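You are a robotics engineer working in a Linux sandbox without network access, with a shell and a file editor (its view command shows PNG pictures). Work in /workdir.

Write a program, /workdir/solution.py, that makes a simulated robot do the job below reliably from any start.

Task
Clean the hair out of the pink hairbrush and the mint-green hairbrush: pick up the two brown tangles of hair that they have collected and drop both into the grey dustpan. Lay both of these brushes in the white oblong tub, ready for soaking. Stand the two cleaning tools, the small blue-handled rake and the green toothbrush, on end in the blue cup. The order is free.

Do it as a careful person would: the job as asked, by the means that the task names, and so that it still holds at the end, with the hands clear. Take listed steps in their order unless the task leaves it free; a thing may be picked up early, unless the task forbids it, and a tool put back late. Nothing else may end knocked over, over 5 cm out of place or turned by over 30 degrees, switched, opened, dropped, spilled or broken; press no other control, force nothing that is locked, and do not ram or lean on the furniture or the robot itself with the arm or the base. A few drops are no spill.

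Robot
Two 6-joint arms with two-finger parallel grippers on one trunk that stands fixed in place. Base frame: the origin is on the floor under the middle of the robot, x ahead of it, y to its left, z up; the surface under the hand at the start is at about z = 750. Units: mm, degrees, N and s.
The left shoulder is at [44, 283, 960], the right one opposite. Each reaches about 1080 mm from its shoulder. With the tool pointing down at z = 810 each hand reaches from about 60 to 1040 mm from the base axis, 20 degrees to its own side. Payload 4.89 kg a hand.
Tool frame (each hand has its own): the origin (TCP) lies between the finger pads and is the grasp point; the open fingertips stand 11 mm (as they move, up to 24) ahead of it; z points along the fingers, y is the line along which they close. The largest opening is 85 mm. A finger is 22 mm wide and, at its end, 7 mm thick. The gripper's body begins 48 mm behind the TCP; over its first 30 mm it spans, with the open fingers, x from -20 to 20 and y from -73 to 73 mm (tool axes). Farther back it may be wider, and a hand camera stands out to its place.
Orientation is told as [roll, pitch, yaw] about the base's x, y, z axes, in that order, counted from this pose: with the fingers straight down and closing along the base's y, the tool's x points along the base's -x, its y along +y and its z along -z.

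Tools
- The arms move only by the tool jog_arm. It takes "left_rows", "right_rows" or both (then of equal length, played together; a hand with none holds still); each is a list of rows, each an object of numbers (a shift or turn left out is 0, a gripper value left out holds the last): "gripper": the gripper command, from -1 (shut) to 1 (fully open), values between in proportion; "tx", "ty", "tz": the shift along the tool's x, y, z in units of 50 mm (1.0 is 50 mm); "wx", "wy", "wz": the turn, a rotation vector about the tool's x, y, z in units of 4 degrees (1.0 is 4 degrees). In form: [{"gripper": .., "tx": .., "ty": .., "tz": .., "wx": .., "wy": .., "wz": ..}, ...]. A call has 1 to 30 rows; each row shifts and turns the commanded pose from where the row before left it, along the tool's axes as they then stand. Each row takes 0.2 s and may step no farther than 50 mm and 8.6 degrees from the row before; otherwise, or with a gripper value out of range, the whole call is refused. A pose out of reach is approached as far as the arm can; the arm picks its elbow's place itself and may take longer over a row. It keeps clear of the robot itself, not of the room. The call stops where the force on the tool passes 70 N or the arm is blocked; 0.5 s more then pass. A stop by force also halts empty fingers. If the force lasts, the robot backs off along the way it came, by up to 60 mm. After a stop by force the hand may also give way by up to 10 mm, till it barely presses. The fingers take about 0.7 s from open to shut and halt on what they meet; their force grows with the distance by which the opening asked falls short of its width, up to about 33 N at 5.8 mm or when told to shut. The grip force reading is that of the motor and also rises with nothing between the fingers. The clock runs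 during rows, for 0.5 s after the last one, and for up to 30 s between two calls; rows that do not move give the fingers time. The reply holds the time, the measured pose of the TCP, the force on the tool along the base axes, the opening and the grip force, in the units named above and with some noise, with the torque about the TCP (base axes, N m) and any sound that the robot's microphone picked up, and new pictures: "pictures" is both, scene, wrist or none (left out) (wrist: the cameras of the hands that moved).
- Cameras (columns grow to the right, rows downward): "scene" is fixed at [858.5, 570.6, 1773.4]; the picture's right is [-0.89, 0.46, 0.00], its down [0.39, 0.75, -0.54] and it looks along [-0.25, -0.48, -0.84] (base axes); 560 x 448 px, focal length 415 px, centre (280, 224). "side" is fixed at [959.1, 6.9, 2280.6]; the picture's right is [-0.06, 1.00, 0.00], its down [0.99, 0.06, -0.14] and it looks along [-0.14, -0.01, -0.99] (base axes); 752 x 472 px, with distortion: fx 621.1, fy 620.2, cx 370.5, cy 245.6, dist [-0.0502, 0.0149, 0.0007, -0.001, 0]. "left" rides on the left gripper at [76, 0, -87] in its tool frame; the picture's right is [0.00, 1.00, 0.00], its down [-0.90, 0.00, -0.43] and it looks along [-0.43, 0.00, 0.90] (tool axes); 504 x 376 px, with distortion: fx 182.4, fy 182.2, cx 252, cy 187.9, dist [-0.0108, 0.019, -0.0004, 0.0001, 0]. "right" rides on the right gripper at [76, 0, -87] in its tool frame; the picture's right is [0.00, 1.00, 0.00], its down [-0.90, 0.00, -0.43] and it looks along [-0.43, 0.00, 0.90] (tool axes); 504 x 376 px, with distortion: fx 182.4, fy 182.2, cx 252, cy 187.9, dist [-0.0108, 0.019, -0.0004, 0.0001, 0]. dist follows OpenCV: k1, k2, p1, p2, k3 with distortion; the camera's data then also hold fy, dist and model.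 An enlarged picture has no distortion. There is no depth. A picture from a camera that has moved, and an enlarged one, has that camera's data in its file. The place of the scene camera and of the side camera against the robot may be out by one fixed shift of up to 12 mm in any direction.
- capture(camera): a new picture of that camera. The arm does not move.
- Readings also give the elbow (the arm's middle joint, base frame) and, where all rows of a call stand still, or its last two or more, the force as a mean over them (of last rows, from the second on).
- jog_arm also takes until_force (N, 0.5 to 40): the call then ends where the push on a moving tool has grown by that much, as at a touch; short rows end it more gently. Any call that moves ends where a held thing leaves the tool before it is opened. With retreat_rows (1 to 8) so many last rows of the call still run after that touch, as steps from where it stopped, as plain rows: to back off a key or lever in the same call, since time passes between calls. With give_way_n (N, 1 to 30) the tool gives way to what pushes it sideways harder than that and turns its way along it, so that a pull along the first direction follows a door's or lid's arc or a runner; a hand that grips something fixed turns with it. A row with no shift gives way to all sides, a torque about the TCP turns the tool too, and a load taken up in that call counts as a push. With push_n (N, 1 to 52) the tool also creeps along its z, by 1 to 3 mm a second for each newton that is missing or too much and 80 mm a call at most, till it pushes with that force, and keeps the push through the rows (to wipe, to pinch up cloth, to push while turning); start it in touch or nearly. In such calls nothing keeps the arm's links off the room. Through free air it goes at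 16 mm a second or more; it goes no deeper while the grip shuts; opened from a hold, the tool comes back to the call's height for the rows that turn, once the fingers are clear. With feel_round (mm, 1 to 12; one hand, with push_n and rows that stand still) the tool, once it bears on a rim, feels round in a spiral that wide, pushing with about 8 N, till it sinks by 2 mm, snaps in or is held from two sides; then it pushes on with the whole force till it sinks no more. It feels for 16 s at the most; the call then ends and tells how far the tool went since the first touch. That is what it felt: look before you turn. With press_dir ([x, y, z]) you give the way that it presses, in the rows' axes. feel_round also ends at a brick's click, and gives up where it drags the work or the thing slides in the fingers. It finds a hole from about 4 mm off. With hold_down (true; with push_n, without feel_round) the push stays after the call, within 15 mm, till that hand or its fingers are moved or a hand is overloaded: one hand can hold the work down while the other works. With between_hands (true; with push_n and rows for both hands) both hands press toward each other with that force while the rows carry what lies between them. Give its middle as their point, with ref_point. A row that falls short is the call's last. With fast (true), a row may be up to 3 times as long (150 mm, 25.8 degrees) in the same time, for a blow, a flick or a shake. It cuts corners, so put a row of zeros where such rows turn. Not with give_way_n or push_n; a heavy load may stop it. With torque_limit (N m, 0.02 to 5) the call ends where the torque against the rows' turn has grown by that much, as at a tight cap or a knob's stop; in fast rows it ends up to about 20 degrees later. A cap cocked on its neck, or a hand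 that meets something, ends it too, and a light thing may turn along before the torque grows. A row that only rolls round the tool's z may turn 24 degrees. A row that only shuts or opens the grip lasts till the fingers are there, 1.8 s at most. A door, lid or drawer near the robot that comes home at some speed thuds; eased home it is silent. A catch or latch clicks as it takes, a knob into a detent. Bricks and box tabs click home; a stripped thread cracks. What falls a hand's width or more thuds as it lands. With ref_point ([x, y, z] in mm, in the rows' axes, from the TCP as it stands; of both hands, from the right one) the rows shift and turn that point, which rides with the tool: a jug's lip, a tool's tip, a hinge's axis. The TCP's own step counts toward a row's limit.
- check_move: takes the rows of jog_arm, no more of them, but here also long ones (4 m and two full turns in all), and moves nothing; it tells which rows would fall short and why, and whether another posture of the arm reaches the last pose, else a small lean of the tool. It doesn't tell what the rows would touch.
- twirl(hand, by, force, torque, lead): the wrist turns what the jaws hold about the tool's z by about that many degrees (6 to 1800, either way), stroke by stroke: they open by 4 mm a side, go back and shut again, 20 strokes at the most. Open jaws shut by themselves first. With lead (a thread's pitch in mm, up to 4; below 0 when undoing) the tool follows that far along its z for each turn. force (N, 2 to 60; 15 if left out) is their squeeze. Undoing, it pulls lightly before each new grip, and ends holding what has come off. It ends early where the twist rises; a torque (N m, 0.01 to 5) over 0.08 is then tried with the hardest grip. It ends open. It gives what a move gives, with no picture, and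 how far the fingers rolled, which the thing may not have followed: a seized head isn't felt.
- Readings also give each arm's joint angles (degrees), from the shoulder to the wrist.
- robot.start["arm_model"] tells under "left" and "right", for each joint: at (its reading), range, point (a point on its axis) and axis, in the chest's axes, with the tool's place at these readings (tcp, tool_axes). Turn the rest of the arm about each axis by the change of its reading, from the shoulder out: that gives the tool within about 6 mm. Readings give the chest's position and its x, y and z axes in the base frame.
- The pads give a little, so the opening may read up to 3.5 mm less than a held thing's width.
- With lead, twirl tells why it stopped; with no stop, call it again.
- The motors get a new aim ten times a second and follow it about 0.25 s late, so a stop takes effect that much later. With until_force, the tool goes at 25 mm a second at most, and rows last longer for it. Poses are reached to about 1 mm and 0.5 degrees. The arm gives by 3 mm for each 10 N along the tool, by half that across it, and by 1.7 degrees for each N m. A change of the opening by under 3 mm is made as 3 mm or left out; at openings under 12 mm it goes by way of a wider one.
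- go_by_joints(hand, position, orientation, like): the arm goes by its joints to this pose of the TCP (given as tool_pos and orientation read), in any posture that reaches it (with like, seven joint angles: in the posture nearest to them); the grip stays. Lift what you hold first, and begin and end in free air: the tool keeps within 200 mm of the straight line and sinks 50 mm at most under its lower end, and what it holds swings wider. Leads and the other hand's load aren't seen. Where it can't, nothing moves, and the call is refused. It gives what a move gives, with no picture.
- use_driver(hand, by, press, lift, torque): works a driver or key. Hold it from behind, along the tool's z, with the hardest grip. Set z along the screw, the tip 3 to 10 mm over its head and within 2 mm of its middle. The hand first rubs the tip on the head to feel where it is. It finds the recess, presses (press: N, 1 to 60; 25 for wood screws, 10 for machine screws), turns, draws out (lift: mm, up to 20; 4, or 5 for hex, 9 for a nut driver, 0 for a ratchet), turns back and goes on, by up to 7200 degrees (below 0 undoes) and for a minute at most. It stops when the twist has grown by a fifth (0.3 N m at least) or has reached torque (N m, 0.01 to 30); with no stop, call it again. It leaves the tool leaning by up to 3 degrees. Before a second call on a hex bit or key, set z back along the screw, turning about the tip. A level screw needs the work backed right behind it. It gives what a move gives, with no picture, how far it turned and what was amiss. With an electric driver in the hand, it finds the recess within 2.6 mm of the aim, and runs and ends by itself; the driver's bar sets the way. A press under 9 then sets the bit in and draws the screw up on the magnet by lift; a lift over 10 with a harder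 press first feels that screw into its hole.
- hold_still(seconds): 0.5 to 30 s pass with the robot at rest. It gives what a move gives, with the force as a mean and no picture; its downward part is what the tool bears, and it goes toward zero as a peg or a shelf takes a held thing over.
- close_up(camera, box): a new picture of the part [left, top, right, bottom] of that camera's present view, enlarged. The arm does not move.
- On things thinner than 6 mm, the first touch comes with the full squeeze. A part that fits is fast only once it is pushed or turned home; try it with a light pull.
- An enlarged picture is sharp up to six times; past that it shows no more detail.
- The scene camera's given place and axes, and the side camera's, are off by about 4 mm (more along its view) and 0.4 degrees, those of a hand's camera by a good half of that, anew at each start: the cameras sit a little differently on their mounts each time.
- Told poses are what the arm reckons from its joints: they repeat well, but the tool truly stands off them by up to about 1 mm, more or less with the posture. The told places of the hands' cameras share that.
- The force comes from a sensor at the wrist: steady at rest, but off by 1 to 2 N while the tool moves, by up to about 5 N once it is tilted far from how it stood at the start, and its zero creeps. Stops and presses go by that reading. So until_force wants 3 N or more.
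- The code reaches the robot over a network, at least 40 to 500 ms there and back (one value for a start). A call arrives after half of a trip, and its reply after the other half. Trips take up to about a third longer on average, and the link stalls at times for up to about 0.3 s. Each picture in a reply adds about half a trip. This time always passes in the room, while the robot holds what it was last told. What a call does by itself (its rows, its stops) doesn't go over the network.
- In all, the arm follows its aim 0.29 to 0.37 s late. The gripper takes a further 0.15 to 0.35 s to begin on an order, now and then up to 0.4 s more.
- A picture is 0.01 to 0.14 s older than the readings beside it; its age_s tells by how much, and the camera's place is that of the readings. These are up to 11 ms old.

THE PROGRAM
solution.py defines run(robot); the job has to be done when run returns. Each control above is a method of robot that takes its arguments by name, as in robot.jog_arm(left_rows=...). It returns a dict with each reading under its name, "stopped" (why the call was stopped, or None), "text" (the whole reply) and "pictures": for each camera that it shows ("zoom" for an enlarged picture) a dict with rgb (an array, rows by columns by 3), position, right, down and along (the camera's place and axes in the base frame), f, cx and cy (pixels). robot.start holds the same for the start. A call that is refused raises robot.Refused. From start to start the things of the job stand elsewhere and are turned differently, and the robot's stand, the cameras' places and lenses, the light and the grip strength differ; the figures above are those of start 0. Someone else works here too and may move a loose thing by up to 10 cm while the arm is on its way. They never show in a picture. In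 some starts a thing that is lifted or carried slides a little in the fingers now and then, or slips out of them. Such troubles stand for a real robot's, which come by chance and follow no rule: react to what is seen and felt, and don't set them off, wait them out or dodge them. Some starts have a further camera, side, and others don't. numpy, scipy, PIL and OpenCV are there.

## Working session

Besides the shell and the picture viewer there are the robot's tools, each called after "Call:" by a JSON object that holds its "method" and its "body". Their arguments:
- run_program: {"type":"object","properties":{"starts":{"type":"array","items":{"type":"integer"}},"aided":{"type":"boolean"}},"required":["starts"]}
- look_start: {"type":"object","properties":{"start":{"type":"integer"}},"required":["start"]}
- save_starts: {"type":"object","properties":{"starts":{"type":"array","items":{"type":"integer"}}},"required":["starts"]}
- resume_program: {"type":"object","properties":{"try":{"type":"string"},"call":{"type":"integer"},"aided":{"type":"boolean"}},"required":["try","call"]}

Start 0 reads:
t: 0.0
left_tool_pos: [509.6, 233.4, 1145.1]
left_orientation: [-0.1, -0.1, -0.1]
left_wrist_force: [0.0, 0.0, 0.0]
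left_moment: [0.0, 0.0, 0.0]
left_gripper_width: 85.2
left_grip_force: 0.1
left_joint angles: [6.5, -3.3, 0.0, 92.9, 89.7, 89.9, 6.4]
left_elbow: [34.9, 416.0, 1384.1]
right_tool_pos: [522.6, -288.9, 1090.5]
right_orientation: [0.0, -0.1, 0.0]
right_wrist_force: [0.0, 0.0, 0.0]
right_moment: [0.0, 0.0, 0.0]
right_gripper_width: 85.2
right_grip_force: 0.1
right_joint angles: [-0.3, -3.6, 0.0, 101.2, 97.6, 90.0, -0.4]
right_elbow: [33.0, -412.9, 1384.1]
chest position: [0.1, 0.0, 960.0]
chest axes: [[1.0, -0.0002, 0.0], [0.0002, 1.0, 0.0], [0.0, 0.0, 1.0]]
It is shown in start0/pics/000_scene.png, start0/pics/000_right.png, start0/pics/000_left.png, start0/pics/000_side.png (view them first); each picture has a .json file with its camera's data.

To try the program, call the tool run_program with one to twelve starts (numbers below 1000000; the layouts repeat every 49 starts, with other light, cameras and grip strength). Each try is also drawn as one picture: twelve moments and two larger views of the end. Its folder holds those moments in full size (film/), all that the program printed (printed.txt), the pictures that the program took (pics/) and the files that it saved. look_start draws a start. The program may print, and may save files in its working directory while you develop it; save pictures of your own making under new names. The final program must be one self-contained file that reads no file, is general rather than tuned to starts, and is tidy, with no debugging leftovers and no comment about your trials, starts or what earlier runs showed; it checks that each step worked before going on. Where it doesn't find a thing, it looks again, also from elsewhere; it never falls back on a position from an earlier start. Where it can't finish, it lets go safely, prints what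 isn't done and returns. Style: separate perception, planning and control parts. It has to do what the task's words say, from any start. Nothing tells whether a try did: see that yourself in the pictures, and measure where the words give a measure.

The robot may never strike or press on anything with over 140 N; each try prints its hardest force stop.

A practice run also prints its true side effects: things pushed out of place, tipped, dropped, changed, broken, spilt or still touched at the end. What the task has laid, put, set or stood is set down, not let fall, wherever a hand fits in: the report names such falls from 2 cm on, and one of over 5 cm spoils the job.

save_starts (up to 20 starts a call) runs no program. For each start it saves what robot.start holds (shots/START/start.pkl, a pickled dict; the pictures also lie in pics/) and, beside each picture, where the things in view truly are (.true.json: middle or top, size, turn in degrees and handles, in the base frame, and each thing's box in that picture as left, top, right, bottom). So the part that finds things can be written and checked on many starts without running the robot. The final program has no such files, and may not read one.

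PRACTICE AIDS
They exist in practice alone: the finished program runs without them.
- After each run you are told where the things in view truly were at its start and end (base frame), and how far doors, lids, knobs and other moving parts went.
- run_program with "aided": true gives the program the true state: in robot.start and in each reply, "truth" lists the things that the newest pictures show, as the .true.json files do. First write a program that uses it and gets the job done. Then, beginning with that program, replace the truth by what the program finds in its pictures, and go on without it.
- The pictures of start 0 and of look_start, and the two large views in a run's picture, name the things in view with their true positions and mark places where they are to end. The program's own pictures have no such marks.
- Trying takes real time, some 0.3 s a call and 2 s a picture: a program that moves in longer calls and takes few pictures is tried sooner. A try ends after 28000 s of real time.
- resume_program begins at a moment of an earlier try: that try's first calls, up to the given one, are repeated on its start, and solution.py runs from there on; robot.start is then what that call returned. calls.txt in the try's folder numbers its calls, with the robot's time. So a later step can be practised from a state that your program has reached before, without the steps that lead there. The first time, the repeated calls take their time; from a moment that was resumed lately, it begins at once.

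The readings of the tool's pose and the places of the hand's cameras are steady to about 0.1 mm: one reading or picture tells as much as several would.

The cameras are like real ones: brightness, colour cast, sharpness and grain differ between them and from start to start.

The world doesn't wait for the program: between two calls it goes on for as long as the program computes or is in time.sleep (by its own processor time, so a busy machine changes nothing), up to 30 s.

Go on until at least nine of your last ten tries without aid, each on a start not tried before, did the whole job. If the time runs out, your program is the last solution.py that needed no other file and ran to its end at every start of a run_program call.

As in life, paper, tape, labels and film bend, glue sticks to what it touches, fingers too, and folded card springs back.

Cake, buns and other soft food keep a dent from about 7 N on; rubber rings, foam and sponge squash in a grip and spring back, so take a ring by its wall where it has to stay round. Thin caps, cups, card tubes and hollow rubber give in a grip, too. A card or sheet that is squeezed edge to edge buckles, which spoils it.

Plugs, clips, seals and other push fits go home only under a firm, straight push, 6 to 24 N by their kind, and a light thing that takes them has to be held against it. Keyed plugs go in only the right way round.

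```bash
cd /workdir && ls -laR . | head -60 && cat start0/pics/*.json | head -150; nproc; free -g; python3 -V
```

```text
.:
total 16
drwxr-xr-x  4 agent agent 4096 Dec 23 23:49 .
drwxr-xr-x 22 root  root  4096 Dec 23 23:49 ..
drwxr-xr-x  2 agent agent 4096 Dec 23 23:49 pics
drwxr-xr-x  3 agent agent 4096 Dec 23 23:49 start0

./pics:
total 8
drwxr-xr-x 2 agent agent 4096 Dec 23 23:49 .
drwxr-xr-x 4 agent agent 4096 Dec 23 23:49 ..

./start0:
total 12
drwxr-xr-x 3 agent agent 4096 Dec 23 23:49 .
drwxr-xr-x 4 agent agent 4096 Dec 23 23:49 ..
drwxr-xr-x 2 agent agent 4096 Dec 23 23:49 pics

./start0/pics:
total 1392
drwxr-xr-x 2 agent agent   4096 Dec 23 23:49 .
drwxr-xr-x 3 agent agent   4096 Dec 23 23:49 ..
-rw-r--r-- 1 agent agent    272 Jan  1  1970 000_left.json
-rw-r--r-- 1 agent agent 246309 Jan  1  1970 000_left.png
-rw-r--r-- 1 agent agent    269 Jan  1  1970 000_right.json
-rw-r--r-- 1 agent agent 281922 Jan  1  1970 000_right.png
-rw-r--r-- 1 agent agent    196 Jan  1  1970 000_scene.json
-rw-r--r-- 1 agent agent 346988 Jan  1  1970 000_scene.png
-rw-r--r-- 1 agent agent    270 Jan  1  1970 000_side.json
-rw-r--r-- 1 agent agent 516499 Jan  1  1970 000_side.png
{"position": [433.5, 233.4, 1233.2], "right": [0.0015, 1.0, -0.002], "down": [0.9027, -0.0005, 0.4303], "along": [0.4303, -0.0025, -0.9027], "f": 182.4, "cx": 252.0, "cy": 187.9, "fy": 182.2, "dist": [-0.0108, 0.019, -0.0004, 0.0001, 0], "model": "radial", "age_s": 0.046}{"position": [447.8, -288.5, 1177.9], "right": [-0.001, 1.0, -0.0006], "down": [0.9028, 0.0012, 0.4302], "along": [0.4302, 0.0, -0.9028], "f": 182.4, "cx": 252.0, "cy": 187.9, "fy": 182.2, "dist": [-0.0108, 0.019, -0.0004, 0.0001, 0], "model": "radial", "age_s": 0.034}{"position": [858.5, 570.6, 1773.4], "right": [-0.8893, 0.4572, 0.0], "down":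 [0.3853, 0.7495, -0.5383], "along": [-0.2461, -0.4787, -0.8427], "f": 415.4, "cx": 280.0, "cy": 224.0, "age_s": 0.114}{"position": [959.1, 6.9, 2280.6], "right": [-0.0559, 0.9984, 0.0], "down": [0.9882, 0.0554, -0.143], "along": [-0.1428, -0.008, -0.9897], "f": 621.1, "cx": 370.5, "cy": 245.6, "fy": 620.2, "dist": [-0.0502, 0.0149, 0.0007, -0.001, 0], "model": "radial", "age_s": 0.067}2
               total        used        free      shared  buff/cache   available
Mem:               3           0           3           0           0           3
Swap:              0           0           0
Python 3.13.15
```

View /workdir/start0/pics/000_scene.png

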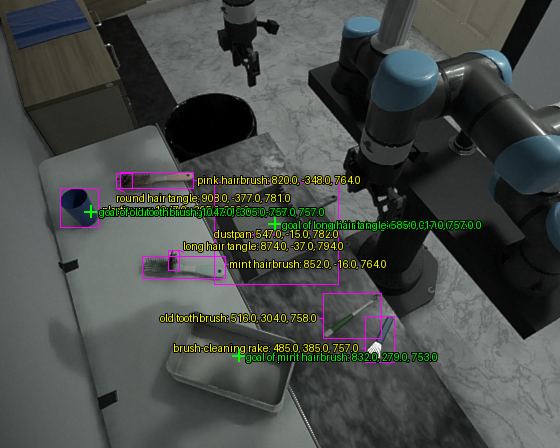

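View /workdir/start0/pics/000_side.png

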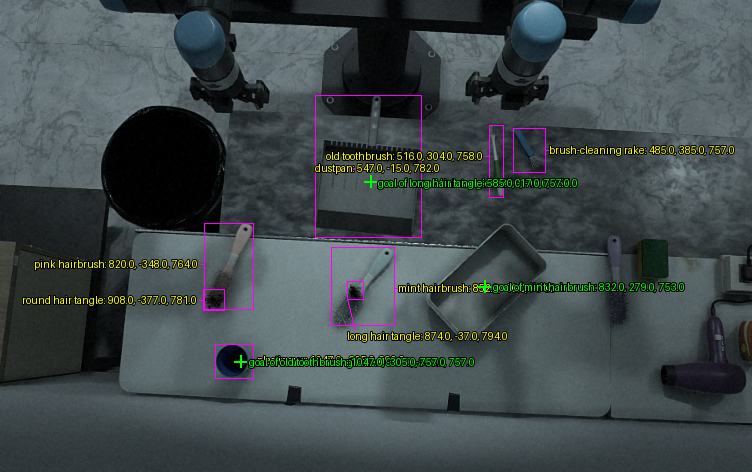

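View /workdir/start0/pics/000_left.png

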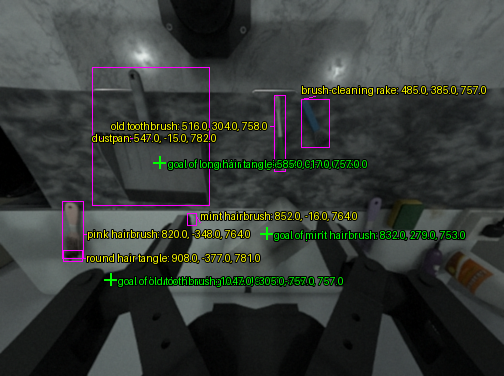

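View /workdir/start0/pics/000_right.png

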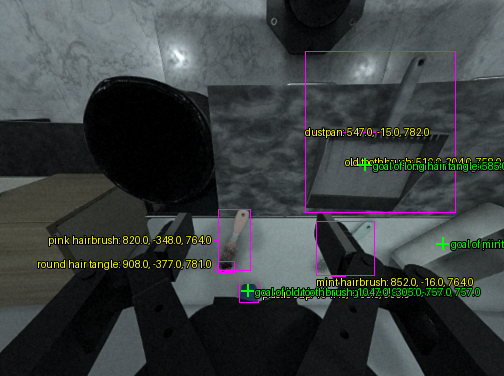

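Call:
{"method": "save_starts", "body": {"starts": [0,1,2,3,4,5,6,7,8,9,10,11,12,13,14,15,16,17,18,19]}}

```text
shots/0: start.pkl, pics/000_scene.true.json, pics/000_right.true.json, pics/000_left.true.json, pics/000_side.true.json
shots/1: start.pkl, pics/000_scene.true.json, pics/000_right.true.json, pics/000_left.true.json, pics/000_side.true.json
shots/2: start.pkl, pics/000_scene.true.json, pics/000_right.true.json, pics/000_left.true.json, pics/000_side.true.json
shots/3: start.pkl, pics/000_scene.true.json, pics/000_right.true.json, pics/000_left.true.json, pics/000_side.true.json
shots/4: start.pkl, pics/000_scene.true.json, pics/000_right.true.json, pics/000_left.true.json, pics/000_side.true.json
shots/5: start.pkl, pics/000_scene.true.json, pics/000_right.true.json, pics/000_left.true.json, pics/000_side.true.json
shots/6: start.pkl, pics/000_scene.true.json, pics/000_right.true.json, pics/000_left.true.json, pics/000_side.true.json
shots/7: start.pkl, pics/000_scene.true.json, pics/000_right.true.json, pics/000_left.true.json, pics/000_side.true.json
shots/8: start.pkl, pics/000_scene.true.json, pics/000_right.true.json, pics/000_left.true.json, pics/000_side.true.json
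shots/9: start.pkl, pics/000_scene.true.json, pics/000_right.true.json, pics/000_left.true.json, pics/000_side.true.json
shots/10: start.pkl, pics/000_scene.true.json, pics/000_right.true.json, pics/000_left.true.json, pics/000_side.true.json
shots/11: start.pkl, pics/000_scene.true.json, pics/000_right.true.json, pics/000_left.true.json, pics/000_side.true.json
shots/12: start.pkl, pics/000_scene.true.json, pics/000_right.true.json, pics/000_left.true.json, pics/000_side.true.json
shots/13: start.pkl, pics/000_scene.true.json, pics/000_right.true.json, pics/000_left.true.json, pics/000_side.true.json
shots/14: start.pkl, pics/000_scene.true.json, pics/000_right.true.json, pics/000_left.true.json, pics/000_side.true.json
shots/15: start.pkl, pics/000_scene.true.json, pics/000_right.true.json, pics/000_left.true.json, pics/000_side.true.json
shots/16: start.pkl, pics/000_scene.true.json, pics/000_right.true.json, pics/000_left.true.json, pics/000_side.true.json
shots/17: start.pkl, pics/000_scene.true.json, pics/000_right.true.json, pics/000_left.true.json, pics/000_side.true.json
shots/18: start.pkl, pics/000_scene.true.json, pics/000_right.true.json, pics/000_left.true.json, pics/000_side.true.json
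shots/19: start.pkl, pics/000_scene.true.json, pics/000_right.true.json, pics/000_left.true.json, pics/000_side.true.json
```

```bash
cd /workdir && ls -R shots/0 && cat shots/0/pics/000_side.true.json && echo && cat shots/0/pics/000_scene.true.json && python3 -c "
import pickle
s=pickle.load(open('shots/0/start.pkl','rb'))
for k,v in s.items():
    if k=='pictures':
        for c,p in v.items():
            print(c,{a:(b if a!='rgb' else (b.shape,b.dtype)) for a,b in p.items()})
    else: print(k,':',v)
"; pip list 2>/dev/null
```

```text
shots/0:
pics
start.pkl

shots/0/pics:
000_left.json
000_left.png
000_left.true.json
000_right.json
000_right.png
000_right.true.json
000_scene.json
000_scene.png
000_scene.true.json
000_side.json
000_side.png
000_side.true.json
{"time_s": 0.0, "things": [{"name": "round hair tangle", "centre": [908.0, -377.0, 781.0], "corners": [[924.0, -381.0, 779.0], [912.0, -361.0, 778.0], [892.0, -365.0, 783.0], [898.0, -395.0, 778.0]], "top_z": 787.0, "box": [203, 289, 224, 310]}, {"name": "dustpan", "centre": [547.0, -15.0, 782.0], "size": [343.0, 245.0, 64.0], "yaw": -3.0, "tilt": 0, "foot_top_z": [750.0, 814.0], "handles": [[429.0, -9.0, 799.0]], "box": [315, 95, 421, 237]}, {"name": "long hair tangle", "centre": [874.0, -37.0, 794.0], "corners": [[883.0, -29.0, 774.0], [875.0, -25.0, 786.0], [863.0, -47.0, 810.0], [873.0, -49.0, 790.0]], "top_z": 818.0, "box": [347, 281, 363, 299]}, {"name": "pink hairbrush", "centre": [820.0, -348.0, 764.0], "size": [224.0, 48.0, 29.0], "yaw": -19.0, "tilt": 0, "foot_top_z": [750.0, 779.0], "box": [204, 223, 253, 309]}, {"name": "soaking tub", "top": [832.0, 279.0, 753.0], "size": [250.0, 130.0], "yaw": -45.0}, {"name": "mint hairbrush", "centre": [852.0, -16.0, 764.0], "size": [224.0, 48.0, 29.0], "yaw":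 -33.0, "tilt": 0, "foot_top_z": [750.0, 779.0], "box": [331, 247, 394, 325]}, {"name": "brush-cleaning rake", "centre": [485.0, 385.0, 757.0], "size": [122.0, 38.0, 14.0], "yaw": 32.0, "tilt": 0, "foot_top_z": [750.0, 764.0], "box": [513, 128, 545, 172]}, {"name": "plastic cup", "centre": [1047.0, -305.0, 800.0], "size": [74.0, 72.0, 100.0], "yaw": 63.0, "tilt": 0, "foot_top_z": [750.0, 850.0], "box": [215, 344, 253, 378]}, {"name": "old toothbrush", "centre": [516.0, 304.0, 758.0], "size": [190.0, 15.0, 17.0], "yaw": -171.0, "tilt": 0, "foot_top_z": [750.0, 767.0], "handles": [[554.0, 310.0, 754.0]], "box": [489, 125, 503, 197]}]}
{"time_s": 0.0, "things": [{"name": "round hair tangle", "centre": [908.0, -377.0, 781.0], "corners": [[924.0, -381.0, 779.0], [912.0, -361.0, 778.0], [892.0, -365.0, 783.0], [898.0, -395.0, 778.0]], "top_z": 787.0, "box": [116, 173, 132, 188]}, {"name": "dustpan", "centre": [547.0, -15.0, 782.0], "size": [343.0, 245.0, 64.0], "yaw": -3.0, "tilt": 0, "foot_top_z": [750.0, 814.0], "handles": [[429.0, -9.0, 799.0]], "box": [214, 182, 338, 284]}, {"name": "long hair tangle", "centre": [874.0, -37.0, 794.0], "corners": [[883.0, -29.0, 774.0], [875.0, -25.0, 786.0], [863.0, -47.0, 810.0], [873.0, -49.0, 790.0]], "top_z": 818.0, "box": [168, 250, 179, 270]}, {"name": "pink hairbrush", "centre": [820.0, -348.0, 764.0], "size": [224.0, 48.0, 29.0], "yaw": -19.0, "tilt": 0, "foot_top_z": [750.0, 779.0], "box": [120, 172, 193, 188]}, {"name": "soaking tub", "top": [832.0, 279.0, 753.0], "size": [250.0, 130.0], "yaw": -45.0}, {"name": "mint hairbrush", "centre": [852.0, -16.0, 764.0], "size": [224.0, 48.0, 29.0], "yaw": -33.0, "tilt": 0, "foot_top_z": [750.0, 779.0], "box": [142, 256, 225, 278]}, {"name": "brush-cleaning rake", "centre": [485.0, 385.0,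 757.0], "size": [122.0, 38.0, 14.0], "yaw": 32.0, "tilt": 0, "foot_top_z": [750.0, 764.0], "box": [365, 316, 394, 362]}, {"name": "plastic cup", "centre": [1047.0, -305.0, 800.0], "size": [74.0, 72.0, 100.0], "yaw": 63.0, "tilt": 0, "foot_top_z": [750.0, 850.0], "box": [60, 188, 98, 227]}, {"name": "old toothbrush", "centre": [516.0, 304.0, 758.0], "size": [190.0, 15.0, 17.0], "yaw": -171.0, "tilt": 0, "foot_top_z": [750.0, 767.0], "handles": [[554.0, 310.0, 754.0]], "box": [323, 293, 381, 338]}]}stopped : None
text : t: 0.0
left_tool_pos: [509.6, 233.4, 1145.1]
left_orientation: [-0.1, -0.1, -0.1]
left_wrist_force: [0.0, 0.0, 0.0]
left_moment: [0.0, 0.0, 0.0]
left_gripper_width: 85.2
left_grip_force: 0.1
left_joint angles: [6.5, -3.3, 0.0, 92.9, 89.7, 89.9, 6.4]
left_elbow: [34.9, 416.0, 1384.1]
right_tool_pos: [522.6, -288.9, 1090.5]
right_orientation: [0.0, -0.1, 0.0]
right_wrist_force: [0.0, 0.0, 0.0]
right_moment: [0.0, 0.0, 0.0]
right_gripper_width: 85.2
right_grip_force: 0.1
right_joint angles: [-0.3, -3.6, 0.0, 101.2, 97.6, 90.0, -0.4]
right_elbow: [33.0, -412.9, 1384.1]
chest position: [0.1, 0.0, 960.0]
chest axes: [[1.0, -0.0002, 0.0], [0.0002, 1.0, 0.0], [0.0, 0.0, 1.0]]
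t : 0.0
left_tool_pos : [509.6, 233.4, 1145.1]
left_orientation : [-0.1, -0.1, -0.1]
left_wrist_force : [0.0, 0.0, 0.0]
left_moment : [0.0, 0.0, 0.0]
left_gripper_width : 85.2
left_grip_force : 0.1
left_joint angles : [6.5, -3.3, 0.0, 92.9, 89.7, 89.9, 6.4]
left_elbow : [34.9, 416.0, 1384.1]
right_tool_pos : [522.6, -288.9, 1090.5]
right_orientation : [0.0, -0.1, 0.0]
right_wrist_force : [0.0, 0.0, 0.0]
right_moment : [0.0, 0.0, 0.0]
right_gripper_width : 85.2
right_grip_force : 0.1
right_joint angles : [-0.3, -3.6, 0.0, 101.2, 97.6, 90.0, -0.4]
right_elbow : [33.0, -412.9, 1384.1]
chest position : [0.1, 0.0, 960.0]
chest axes : [[1.0, -0.0002, 0.0], [0.0002, 1.0, 0.0], [0.0, 0.0, 1.0]]
scene {'position': array([ 858.5,  570.6, 1773.4]), 'right': array([-0.8893,  0.4572,  0.    ]), 'down': array([ 0.3853,  0.7495, -0.5383]), 'along': array([-0.2461, -0.4787, -0.8427]), 'f': 415.4, 'cx': 280.0, 'cy': 224.0, 'age_s': 0.114, 'rgb': ((448, 560, 3), dtype('uint8'))}
right {'position': array([ 447.8, -288.5, 1177.9]), 'right': array([-1.e-03,  1.e+00, -6.e-04]), 'down': array([0.9028, 0.0012, 0.4302]), 'along': array([ 0.4302,  0.    , -0.9028]), 'f': 182.4, 'cx': 252.0, 'cy': 187.9, 'fy': 182.2, 'dist': array([-0.0108,  0.019 , -0.0004,  0.0001,  0.    ]), 'model': 'radial', 'age_s': 0.034, 'rgb': ((376, 504, 3), dtype('uint8'))}
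left {'position': array([ 433.5,  233.4, 1233.2]), 'right': array([ 0.0015,  1.    , -0.002 ]), 'down': array([ 9.027e-01, -5.000e-04,  4.303e-01]), 'along': array([ 0.4303, -0.0025, -0.9027]), 'f': 182.4, 'cx': 252.0, 'cy': 187.9, 'fy': 182.2, 'dist': array([-0.0108,  0.019 , -0.0004,  0.0001,  0.    ]), 'model': 'radial', 'age_s': 0.046, 'rgb': ((376, 504, 3), dtype('uint8'))}
side {'position': array([ 959.1,    6.9, 2280.6]), 'right': array([-0.0559,  0.9984,  0.    ]), 'down': array([ 0.9882,  0.0554, -0.143 ]), 'along': array([-0.1428, -0.008 , -0.9897]), 'f': 621.1, 'cx': 370.5, 'cy': 245.6, 'fy': 620.2, 'dist': array([-0.0502,  0.0149,  0.0007, -0.001 ,  0.    ]), 'model': 'radial', 'age_s': 0.067, 'rgb': ((472, 752, 3), dtype('uint8'))}
arm_model : {'left': {'at': [6.51, -3.31, 0.0, 92.9, 89.68, 89.93, 6.43], 'range': [[-170.0, 170.0], [-95.0, 112.0], [0.0, 0.0], [2.0, 164.0], [-66.0, 273.0], [-170.0, 170.0], [-175.0, 175.0]], 'point': [[60.0, 420.0, 0.0], [44.4, 282.9, 0.0], [44.4, 282.9, 0.0], [34.9, 415.8, 424.3], [424.3, 371.4, 427.1], [409.9, 245.2, 427.1], [509.4, 233.7, 327.3]], 'axis': [[0.0, 0.0, -1.0], [0.1134, 0.9936, 0.0], [0.0, 0.0, 0.0], [0.1134, 0.9936, 0.0], [-0.1134, -0.9936, 0.0], [0.9936, -0.1134, 0.0016], [-0.0014, 0.0014, 1.0]], 'slides': [False, False, False, False, False, False, False], 'tcp': [509.6, 233.5, 185.2], 'tool_axes': [[-1.0, 0.0015, -0.0014], [0.0015, 1.0, -0.0014], [0.0014, -0.0014, -1.0]]}, 'right': {'at': [-0.32, -3.64, 0.0, 101.21, 97.62, 90.0, -0.38], 'range': [[-170.0, 170.0], [-95.0, 112.0], [0.0, 0.0], [2.0, 164.0], [-66.0, 273.0], [-170.0, 170.0], [-175.0, 175.0]], 'point': [[60.0, -420.0, 0.0], [60.8, -282.0, 0.0], [60.8, -282.0, 0.0], [33.0, -412.9, 424.1], [421.6, -415.0, 372.5], [422.3, -288.0, 372.5], [522.4, -288.6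, 272.6]], 'axis': [[0.0, 0.0, 1.0], [0.0056, 1.0, 0.0], [0.0, 0.0, 0.0], [0.0056, 1.0, 0.0], [-0.0056, -1.0, 0.0], [-1.0, 0.0056, -0.0009], [0.0009, -0.0001, -1.0]], 'slides': [False, False, False, False, False, False, False], 'tcp': [522.5, -288.6, 130.6], 'tool_axes': [[-1.0, -0.0009, -0.0009], [-0.0009, 1.0, -0.0001], [0.0009, -0.0001, -1.0]]}}
```

Call:
{"method": "save_starts", "body": {"starts": [20,21,22,23,24,25,26,27,28,29,30,31,32,33,34]}}

```text
shots/20: start.pkl, pics/000_scene.true.json, pics/000_right.true.json, pics/000_left.true.json, pics/000_side.true.json
shots/21: start.pkl, pics/000_scene.true.json, pics/000_right.true.json, pics/000_left.true.json, pics/000_side.true.json
shots/22: start.pkl, pics/000_scene.true.json, pics/000_right.true.json, pics/000_left.true.json, pics/000_side.true.json
shots/23: start.pkl, pics/000_scene.true.json, pics/000_right.true.json, pics/000_left.true.json, pics/000_side.true.json
shots/24: start.pkl, pics/000_scene.true.json, pics/000_right.true.json, pics/000_left.true.json, pics/000_side.true.json
shots/25: start.pkl, pics/000_scene.true.json, pics/000_right.true.json, pics/000_left.true.json, pics/000_side.true.json
shots/26: start.pkl, pics/000_scene.true.json, pics/000_right.true.json, pics/000_left.true.json, pics/000_side.true.json
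shots/27: start.pkl, pics/000_scene.true.json, pics/000_right.true.json, pics/000_left.true.json, pics/000_side.true.json
shots/28: start.pkl, pics/000_scene.true.json, pics/000_right.true.json, pics/000_left.true.json, pics/000_side.true.json
shots/29: start.pkl, pics/000_scene.true.json, pics/000_right.true.json, pics/000_left.true.json, pics/000_side.true.json
shots/30: start.pkl, pics/000_scene.true.json, pics/000_right.true.json, pics/000_left.true.json, pics/000_side.true.json
shots/31: start.pkl, pics/000_scene.true.json, pics/000_right.true.json, pics/000_left.true.json, pics/000_side.true.json
shots/32: start.pkl, pics/000_scene.true.json, pics/000_right.true.json, pics/000_left.true.json, pics/000_side.true.json
shots/33: start.pkl, pics/000_scene.true.json, pics/000_right.true.json, pics/000_left.true.json, pics/000_side.true.json
shots/34: start.pkl, pics/000_scene.true.json, pics/000_right.true.json, pics/000_left.true.json, pics/000_side.true.json
```

```bash
cd /workdir && mkdir -p dev viz && cat > dev/common.py <<'E'
import pickle, json, glob, numpy as np, cv2, os
def load(s):
    st=pickle.load(open(f'/workdir/shots/{s}/start.pkl','rb'))
    tr={}
    for f in sorted(glob.glob(f'/workdir/shots/{s}/pics/*.true.json')):
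        for t in json.load(open(f))['things']: tr.setdefault(t['name'],t)
    return st,tr
def sheet(ims,cols,path,scale=1):
    h=max(i.shape[0] for i in ims); w=max(i.shape[1] for i in ims)
    rows=(len(ims)+cols-1)//cols
    o=np.zeros((rows*h,cols*w,3),np.uint8)
    for k,i in enumerate(ims):
        if i.ndim==2: i=np.dstack([i]*3)
        o[k//cols*h:k//cols*h+i.shape[0],k%cols*w:k%cols*w+i.shape[1]]=i
    if scale!=1: o=cv2.resize(o,None,fx=scale,fy=scale,interpolation=cv2.INTER_AREA if scale<1 else cv2.INTER_CUBIC)
    cv2.imwrite(path,o[...,::-1])
E
cd dev && python3 -c "
from common import *
import scipy; print(np.__version__,cv2.__version__,scipy.__version__)
for g in range(3):
    ims=[]
    for s in range(g*12,min(35,g*12+12)):
        st,tr=load(s)
        im=st['pictures']['scene']['rgb'].copy(); cv2.putText(im,str(s),(5,20),0,0.7,(255,255,0),2); ims.append(im)
        print(s,list(st['pictures']),st['pictures']['scene']['position'],st['pictures']['scene']['f'],st['pictures']['scene']['rgb'].shape,st['pictures']['left']['f'],st['pictures']['left']['rgb'].shape,st['left_tool_pos'],st['right_tool_pos'],st['chest position'])
    sheet(ims,4,f'../viz/scenes{g}.png',0.9)
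"; python3 -c "import torch" ; python3 -c "import sklearn"; python3 -c "import numba"; which gcc g++ cc
```

```text
2.3.5 4.12.0 1.16.1
0 ['scene', 'right', 'left', 'side'] [ 858.5  570.6 1773.4] 415.4 (448, 560, 3) 182.4 (376, 504, 3) [509.6, 233.4, 1145.1] [522.6, -288.9, 1090.5] [0.1, 0.0, 960.0]
1 ['scene', 'right', 'left', 'side'] [ 777.2  884.2 1653.9] 505.5 (448, 560, 3) 182.4 (376, 504, 3) [513.7, 224.7, 1086.3] [524.3, -198.5, 1112.0] [0.0, 0.2, 959.9]
2 ['scene', 'right', 'left', 'side'] [ 798.   699.9 1458. ] 439.0 (448, 560, 3) 182.4 (376, 504, 3) [543.2, 139.3, 1113.1] [522.0, -356.9, 1078.2] [0.1, -0.0, 960.1]
3 ['scene', 'right', 'left', 'side'] [ 911.8 -606.1 1646. ] 472.0 (448, 560, 3) 182.4 (376, 504, 3) [621.2, 258.0, 1103.6] [543.0, -138.7, 1092.0] [0.2, 0.1, 959.8]
4 ['scene', 'right', 'left', 'side'] [ 265.5  772.1 1508.6] 532.2 (448, 560, 3) 182.4 (376, 504, 3) [524.2, 199.1, 1160.1] [663.2, -273.1, 1072.0] [-0.0, -0.2, 960.1]
5 ['scene', 'right', 'left', 'side'] [ 453.4 -855.1 1564.4] 504.1 (448, 560, 3) 182.4 (376, 504, 3) [595.0, 180.8, 1109.9] [488.1, -274.6, 1120.5] [0.0, 0.1, 960.0]
6 ['scene', 'right', 'left', 'side'] [ 833.7 1123.9 1710.6] 615.4 (448, 560, 3) 182.4 (376, 504, 3) [612.3, 338.0, 1164.1] [464.4, -97.0, 1163.0] [-0.2, 0.2, 960.0]
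7 ['scene', 'right', 'left', 'side'] [   1.8 1080.  1606. ] 615.4 (448, 560, 3) 182.4 (376, 504, 3) [566.2, 201.0, 1141.6] [493.8, -264.9, 1086.2] [-0.1, 0.0, 959.9]
8 ['scene', 'right', 'left', 'side'] [ 755.  -685.5 1558.4] 492.0 (448, 560, 3) 182.4 (376, 504, 3) [572.7, 263.2, 1128.2] [568.2, -256.4, 1143.2] [0.0, -0.1, 959.8]
9 ['scene', 'right', 'left', 'side'] [ 936.6  531.2 1705. ] 471.0 (448, 560, 3) 182.4 (376, 504, 3) [482.3, 285.8, 1119.7] [568.9, -234.9, 1156.8] [0.1, 0.2, 959.8]
10 ['scene', 'right', 'left', 'side'] [ 871.8  736.1 2045.3] 592.6 (448, 560, 3) 182.4 (376, 504, 3) [521.5, 205.0, 1125.2] [582.1, -293.7, 1105.7] [-0.1, 0.0, 960.0]
11 ['scene', 'right', 'left', 'side'] [ 182.9 -764.8 1417.7] 480.0 (448, 560, 3) 182.4 (376, 504, 3) [607.1, 203.3, 1089.2] [582.8, -321.4, 1064.9] [-0.2, 0.1, 960.0]
12 ['scene', 'right', 'left', 'side'] [ 775.3  795.2 1493.1] 446.5 (448, 560, 3) 182.4 (376, 504, 3) [512.2, 226.8, 1106.2] [536.9, -159.8, 1101.7] [-0.0, -0.1, 960.2]
13 ['scene', 'right', 'left', 'side'] [  958.7 -1232.9  1939.7] 615.4 (448, 560, 3) 182.4 (376, 504, 3) [657.1, 233.8, 1066.1] [520.7, -207.1, 1156.2] [0.2, -0.1, 959.8]
14 ['scene', 'right', 'left', 'side'] [ 752.3 -684.7 1468.9] 461.6 (448, 560, 3) 182.4 (376, 504, 3) [554.1, 287.9, 1083.5] [543.9, -136.5, 1115.1] [-0.1, 0.2, 960.1]
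15 ['scene', 'right', 'left', 'side'] [ 743.6  961.4 1562.4] 524.0 (448, 560, 3) 182.4 (376, 504, 3) [526.9, 191.5, 1143.5] [533.8, -172.5, 1081.7] [-0.3, -0.0, 959.9]
16 ['scene', 'right', 'left', 'side'] [ 892.8  656.4 1702.8] 416.7 (448, 560, 3) 182.4 (376, 504, 3) [588.1, 136.3, 1103.0] [615.4, -383.6, 1152.0] [-0.1, 0.1, 960.1]
17 ['scene', 'right', 'left', 'side'] [ 618.7  795.4 1462.8] 452.7 (448, 560, 3) 182.4 (376, 504, 3) [518.5, 213.0, 1127.9] [532.1, -176.3, 1120.2] [0.1, -0.0, 959.9]
18 ['scene', 'right', 'left', 'side'] [ 697.   733.6 1643.9] 500.6 (448, 560, 3) 182.4 (376, 504, 3) [528.2, 186.9, 1129.3] [510.7, -230.3, 1168.2] [0.2, 0.0, 960.0]
19 ['scene', 'right', 'left', 'side'] [ 948.7 -620.6 1636.3] 447.6 (448, 560, 3) 182.4 (376, 504, 3) [619.5, 235.3, 1099.2] [507.9, -237.0, 1153.0] [-0.0, 0.1, 960.0]
20 ['scene', 'right', 'left', 'side'] [ 755.4  721.2 1561.2] 506.1 (448, 560, 3) 182.4 (376, 504, 3) [536.9, 161.5, 1069.6] [551.1, -239.1, 1136.4] [0.1, 0.0, 960.0]
21 ['scene', 'right', 'left', 'side'] [ 812.2  534.6 1661.6] 514.2 (448, 560, 3) 182.4 (376, 504, 3) [513.3, 225.2, 1080.6] [517.8, -214.8, 1076.5] [0.1, -0.2, 959.9]
22 ['scene', 'right', 'left', 'side'] [ 829.  -569.1 1736.2] 391.5 (448, 560, 3) 182.4 (376, 504, 3) [593.5, 191.2, 1121.7] [491.6, -269.3, 1151.5] [0.0, -0.0, 959.9]
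23 ['scene', 'right', 'left', 'side'] [ 658.6  731.1 1759.1] 489.0 (448, 560, 3) 182.4 (376, 504, 3) [483.9, 282.3, 1118.5] [539.6, -150.1, 1168.3] [0.0, -0.1, 960.0]
24 ['scene', 'right', 'left', 'side'] [ 895.2  622.4 1644.7] 475.4 (448, 560, 3) 182.4 (376, 504, 3) [649.8, 283.4, 1061.6] [523.2, -199.9, 1125.5] [0.2, -0.1, 960.2]
25 ['scene', 'right', 'left', 'side'] [1019.8 -577.3 1738.6] 383.4 (448, 560, 3) 182.4 (376, 504, 3) [682.5, 357.1, 1077.5] [574.1, -231.1, 1101.7] [0.1, 0.0, 960.0]
26 ['scene', 'right', 'left', 'side'] [ 850.1  936.  1602.3] 466.2 (448, 560, 3) 182.4 (376, 504, 3) [554.4, 334.0, 1088.6] [619.4, -250.8, 1119.2] [0.1, -0.1, 960.2]
27 ['scene', 'right', 'left', 'side'] [ 896.5  663.1 1739.4] 416.6 (448, 560, 3) 182.4 (376, 504, 3) [588.2, 362.0, 1097.9] [534.0, -170.3, 1135.4] [0.2, -0.1, 960.1]
28 ['scene', 'right', 'left', 'side'] [ 805.4 1016.8 1922.4] 615.4 (448, 560, 3) 182.4 (376, 504, 3) [535.7, 161.6, 1096.1] [553.9, -213.1, 1081.8] [0.1, -0.1, 959.8]
29 ['scene', 'right', 'left', 'side'] [ 203.2  756.9 1516.6] 493.9 (448, 560, 3) 182.4 (376, 504, 3) [543.9, 135.4, 1156.4] [674.3, -368.5, 1075.2] [0.2, 0.0, 960.0]
30 ['scene', 'right', 'left', 'side'] [ 819.5 -665.5 1686.9] 376.8 (448, 560, 3) 182.4 (376, 504, 3) [467.9, 77.9, 1150.1] [535.9, -312.9, 1122.7] [-0.1, -0.1, 959.9]
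31 ['scene', 'right', 'left', 'side'] [ 784.1  940.2 1930.1] 615.4 (448, 560, 3) 182.4 (376, 504, 3) [537.7, 155.6, 1081.3] [561.5, -314.0, 1122.3] [-0.1, 0.2, 959.8]
32 ['scene', 'right', 'left', 'side'] [1010.5  721.1 1438.8] 477.0 (448, 560, 3) 182.4 (376, 504, 3) [521.4, 206.1, 1090.1] [644.1, -293.8, 1075.7] [-0.0, 0.1, 960.1]
33 ['scene', 'right', 'left', 'side'] [ 875.  -577.3 1595.4] 445.5 (448, 560, 3) 182.4 (376, 504, 3) [465.8, 312.4, 1145.6] [541.6, -144.3, 1112.0] [0.0, -0.2, 960.2]
34 ['scene', 'right', 'left', 'side'] [ 920.4  908.6 1557.6] 439.4 (448, 560, 3) 182.4 (376, 504, 3) [613.3, 348.9, 1061.5] [613.6, -203.7, 1126.9] [-0.2, 0.1, 960.0]Traceback (most recent call last):
  File "<string>", line 1, in <module>
    import torch
ModuleNotFoundError: No module named 'torch'
Traceback (most recent call last):
  File "<string>", line 1, in <module>
    import sklearn
ModuleNotFoundError: No module named 'sklearn'
Traceback (most recent call last):
  File "<string>", line 1, in <module>
    import numba
ModuleNotFoundError: No module named 'numba'
which: no gcc in (/usr/local/sbin:/usr/local/bin:/usr/sbin:/usr/bin:/sbin:/bin)
which: no g++ in (/usr/local/sbin:/usr/local/bin:/usr/sbin:/usr/bin:/sbin:/bin)
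which: no cc in (/usr/local/sbin:/usr/local/bin:/usr/sbin:/usr/bin:/sbin:/bin)
```

View /workdir/viz/scenes0.png

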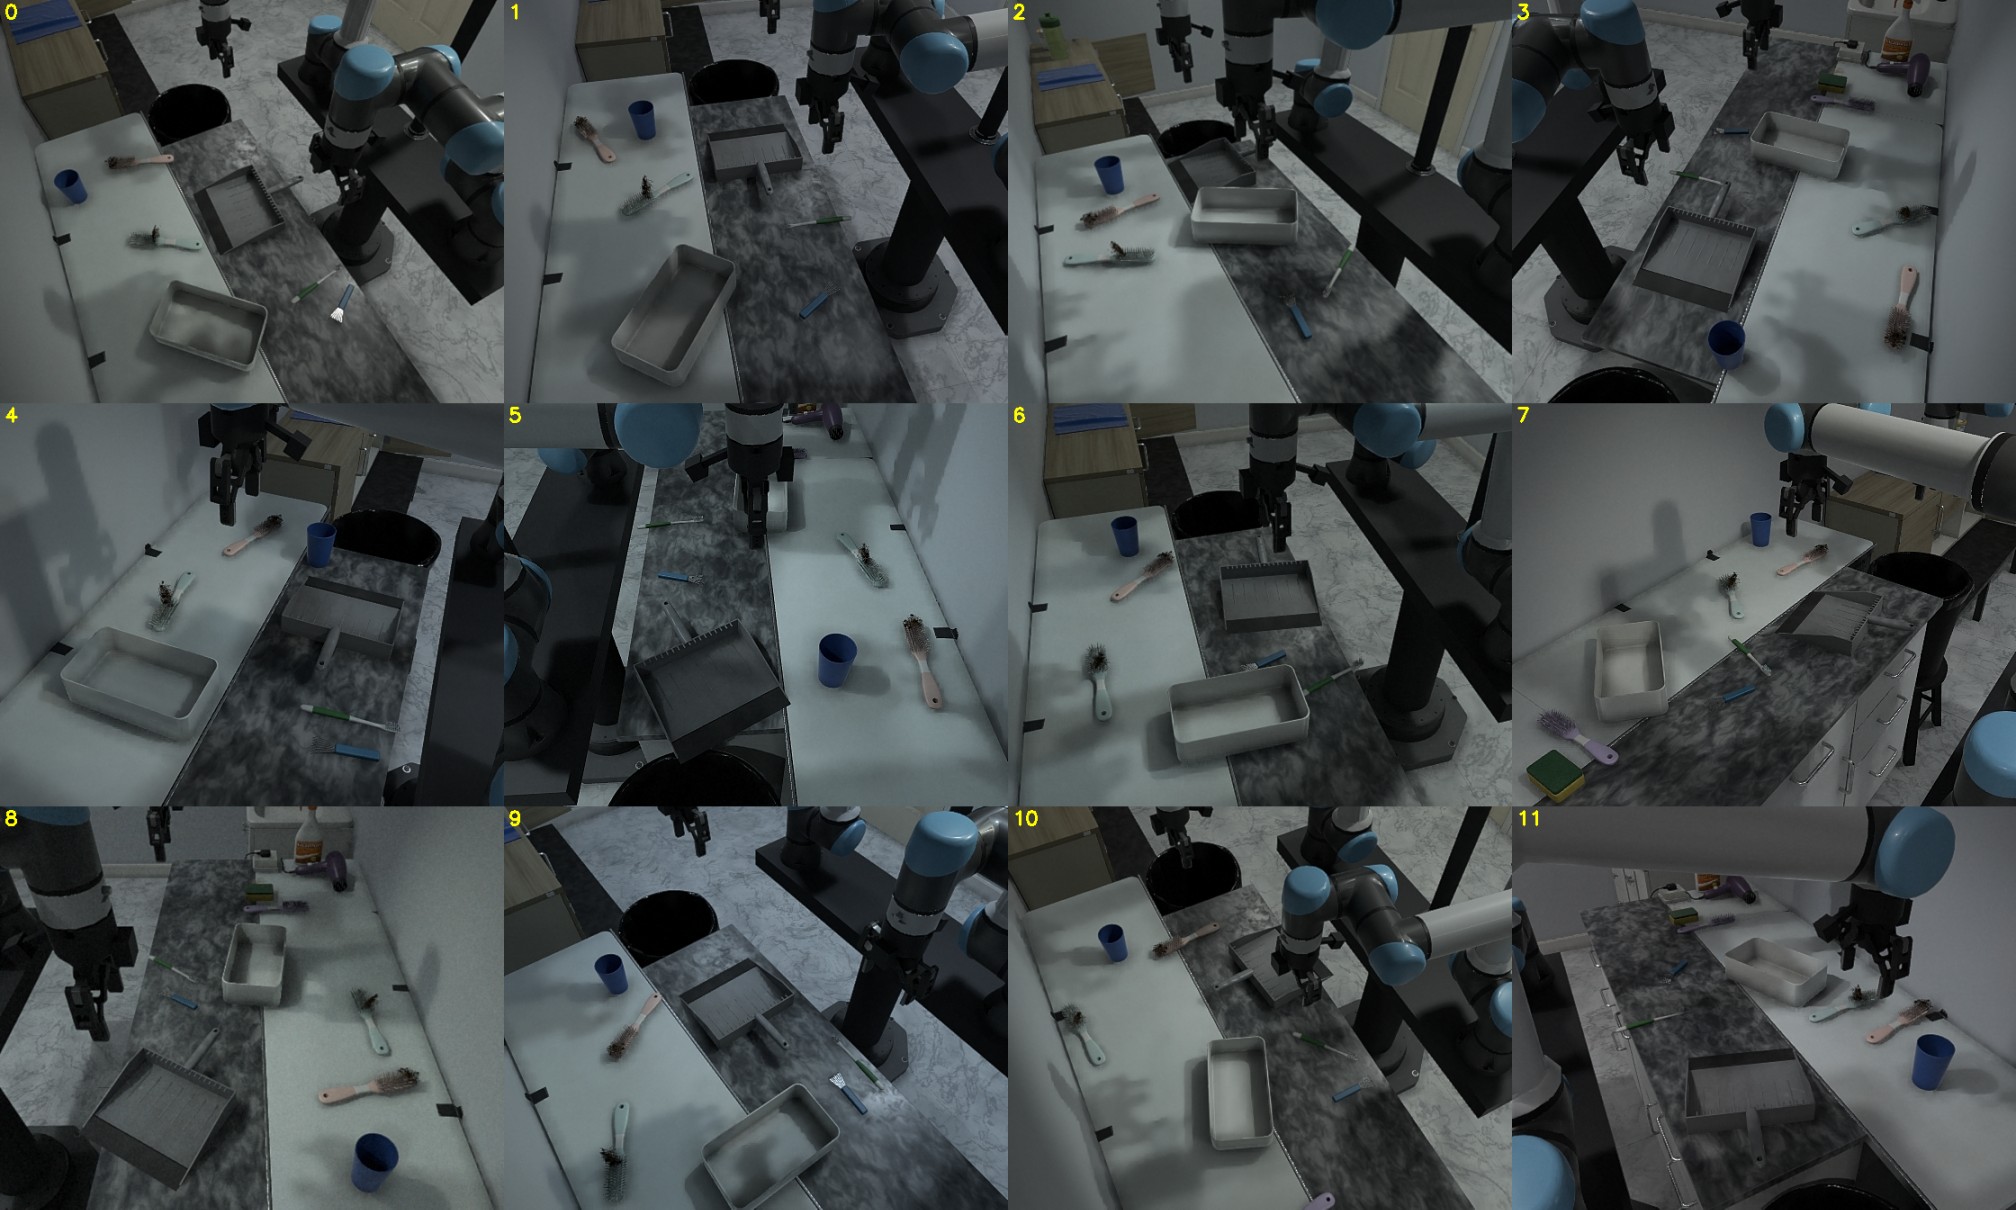

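```bash
cd /workdir/dev && python3 -c "
from common import *
for g in range(3):
    ims=[]
    for s in range(g*12,min(35,g*12+12)):
        st,tr=load(s)
        im=st['pictures']['side']['rgb'].copy(); cv2.putText(im,str(s),(5,20),0,0.7,(255,255,0),2); ims.append(im)
    sheet(ims,3,f'../viz/sides{g}.png',0.85)
for n in ['pink hairbrush','mint hairbrush','round hair tangle','long hair tangle','dustpan','soaking tub','plastic cup','brush-cleaning rake','old toothbrush']:
    print(n)
    P=[]
    for s in range(35):
        st,tr=load(s)
        t=tr.get(n)
        if not t: print(s,'missing'); continue
        P.append(t.get('centre',t.get('top'))+[t.get('yaw',0),t.get('tilt',0)]+t.get('size',[t.get('top_z')]))
    P=np.array(P); print(P.min(0),P.max(0),P.mean(0).round())
"

```

```text
pink hairbrush
[ 602. -375.  764. -177.    0.  224.   48.   29.] [1080.   -6.  764.  175.    0.  224.   48.   29.] [ 860. -202.  764.   14.    0.  224.   48.   29.]
mint hairbrush
[ 586. -146.  764. -179.    0.  224.   48.   29.] [1060.  235.  764.  178.    0.  224.   48.   29.] [892.  28. 764.  13.   0. 224.  48.  29.]
round hair tangle
[ 649. -464.  781.    0.    0.  787.] [1106.   80.  781.    0.    0.  787.] [ 862. -197.  781.    0.    0.  787.]
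long hair tangle
[ 590. -161.  794.    0.    0.  817.] [1062.  204.  794.    0.    0.  818.] [894.  29. 794.   0.   0. 818.]
dustpan
[ 341. -332.  782. -179.    0.  343.  245.   64.] [626.  27. 782. 101.   0. 343. 245.  64.] [ 506. -121.  782.  -12.    0.  343.  245.   64.]
soaking tub
[ 480.  -43.  753. -180.    0.  250.  130.] [938. 504. 753. 177.   0. 250. 130.] [763. 311. 753.   6.   0. 250. 130.]
plastic cup
[ 497. -420.  800. -174.    0.   74.   72.  100.] [1118.  -78.  800.  180.    0.   74.   72.  100.] [ 840. -284.  800.   22.    0.   74.   72.  100.]
brush-cleaning rake
[ 293.  -14.  757. -180.    0.  122.   38.   14.] [680. 411. 757. 176.   0. 122.  38.  14.] [488. 303. 757.  -2.   0. 122.  38.  14.]
old toothbrush
[ 276.   -5.  758. -176.    0.  190.   15.   17.] [701. 470. 758. 161.   0. 190.  15.  17.] [459. 216. 758.  -9.   0. 190.  15.  17.]
```

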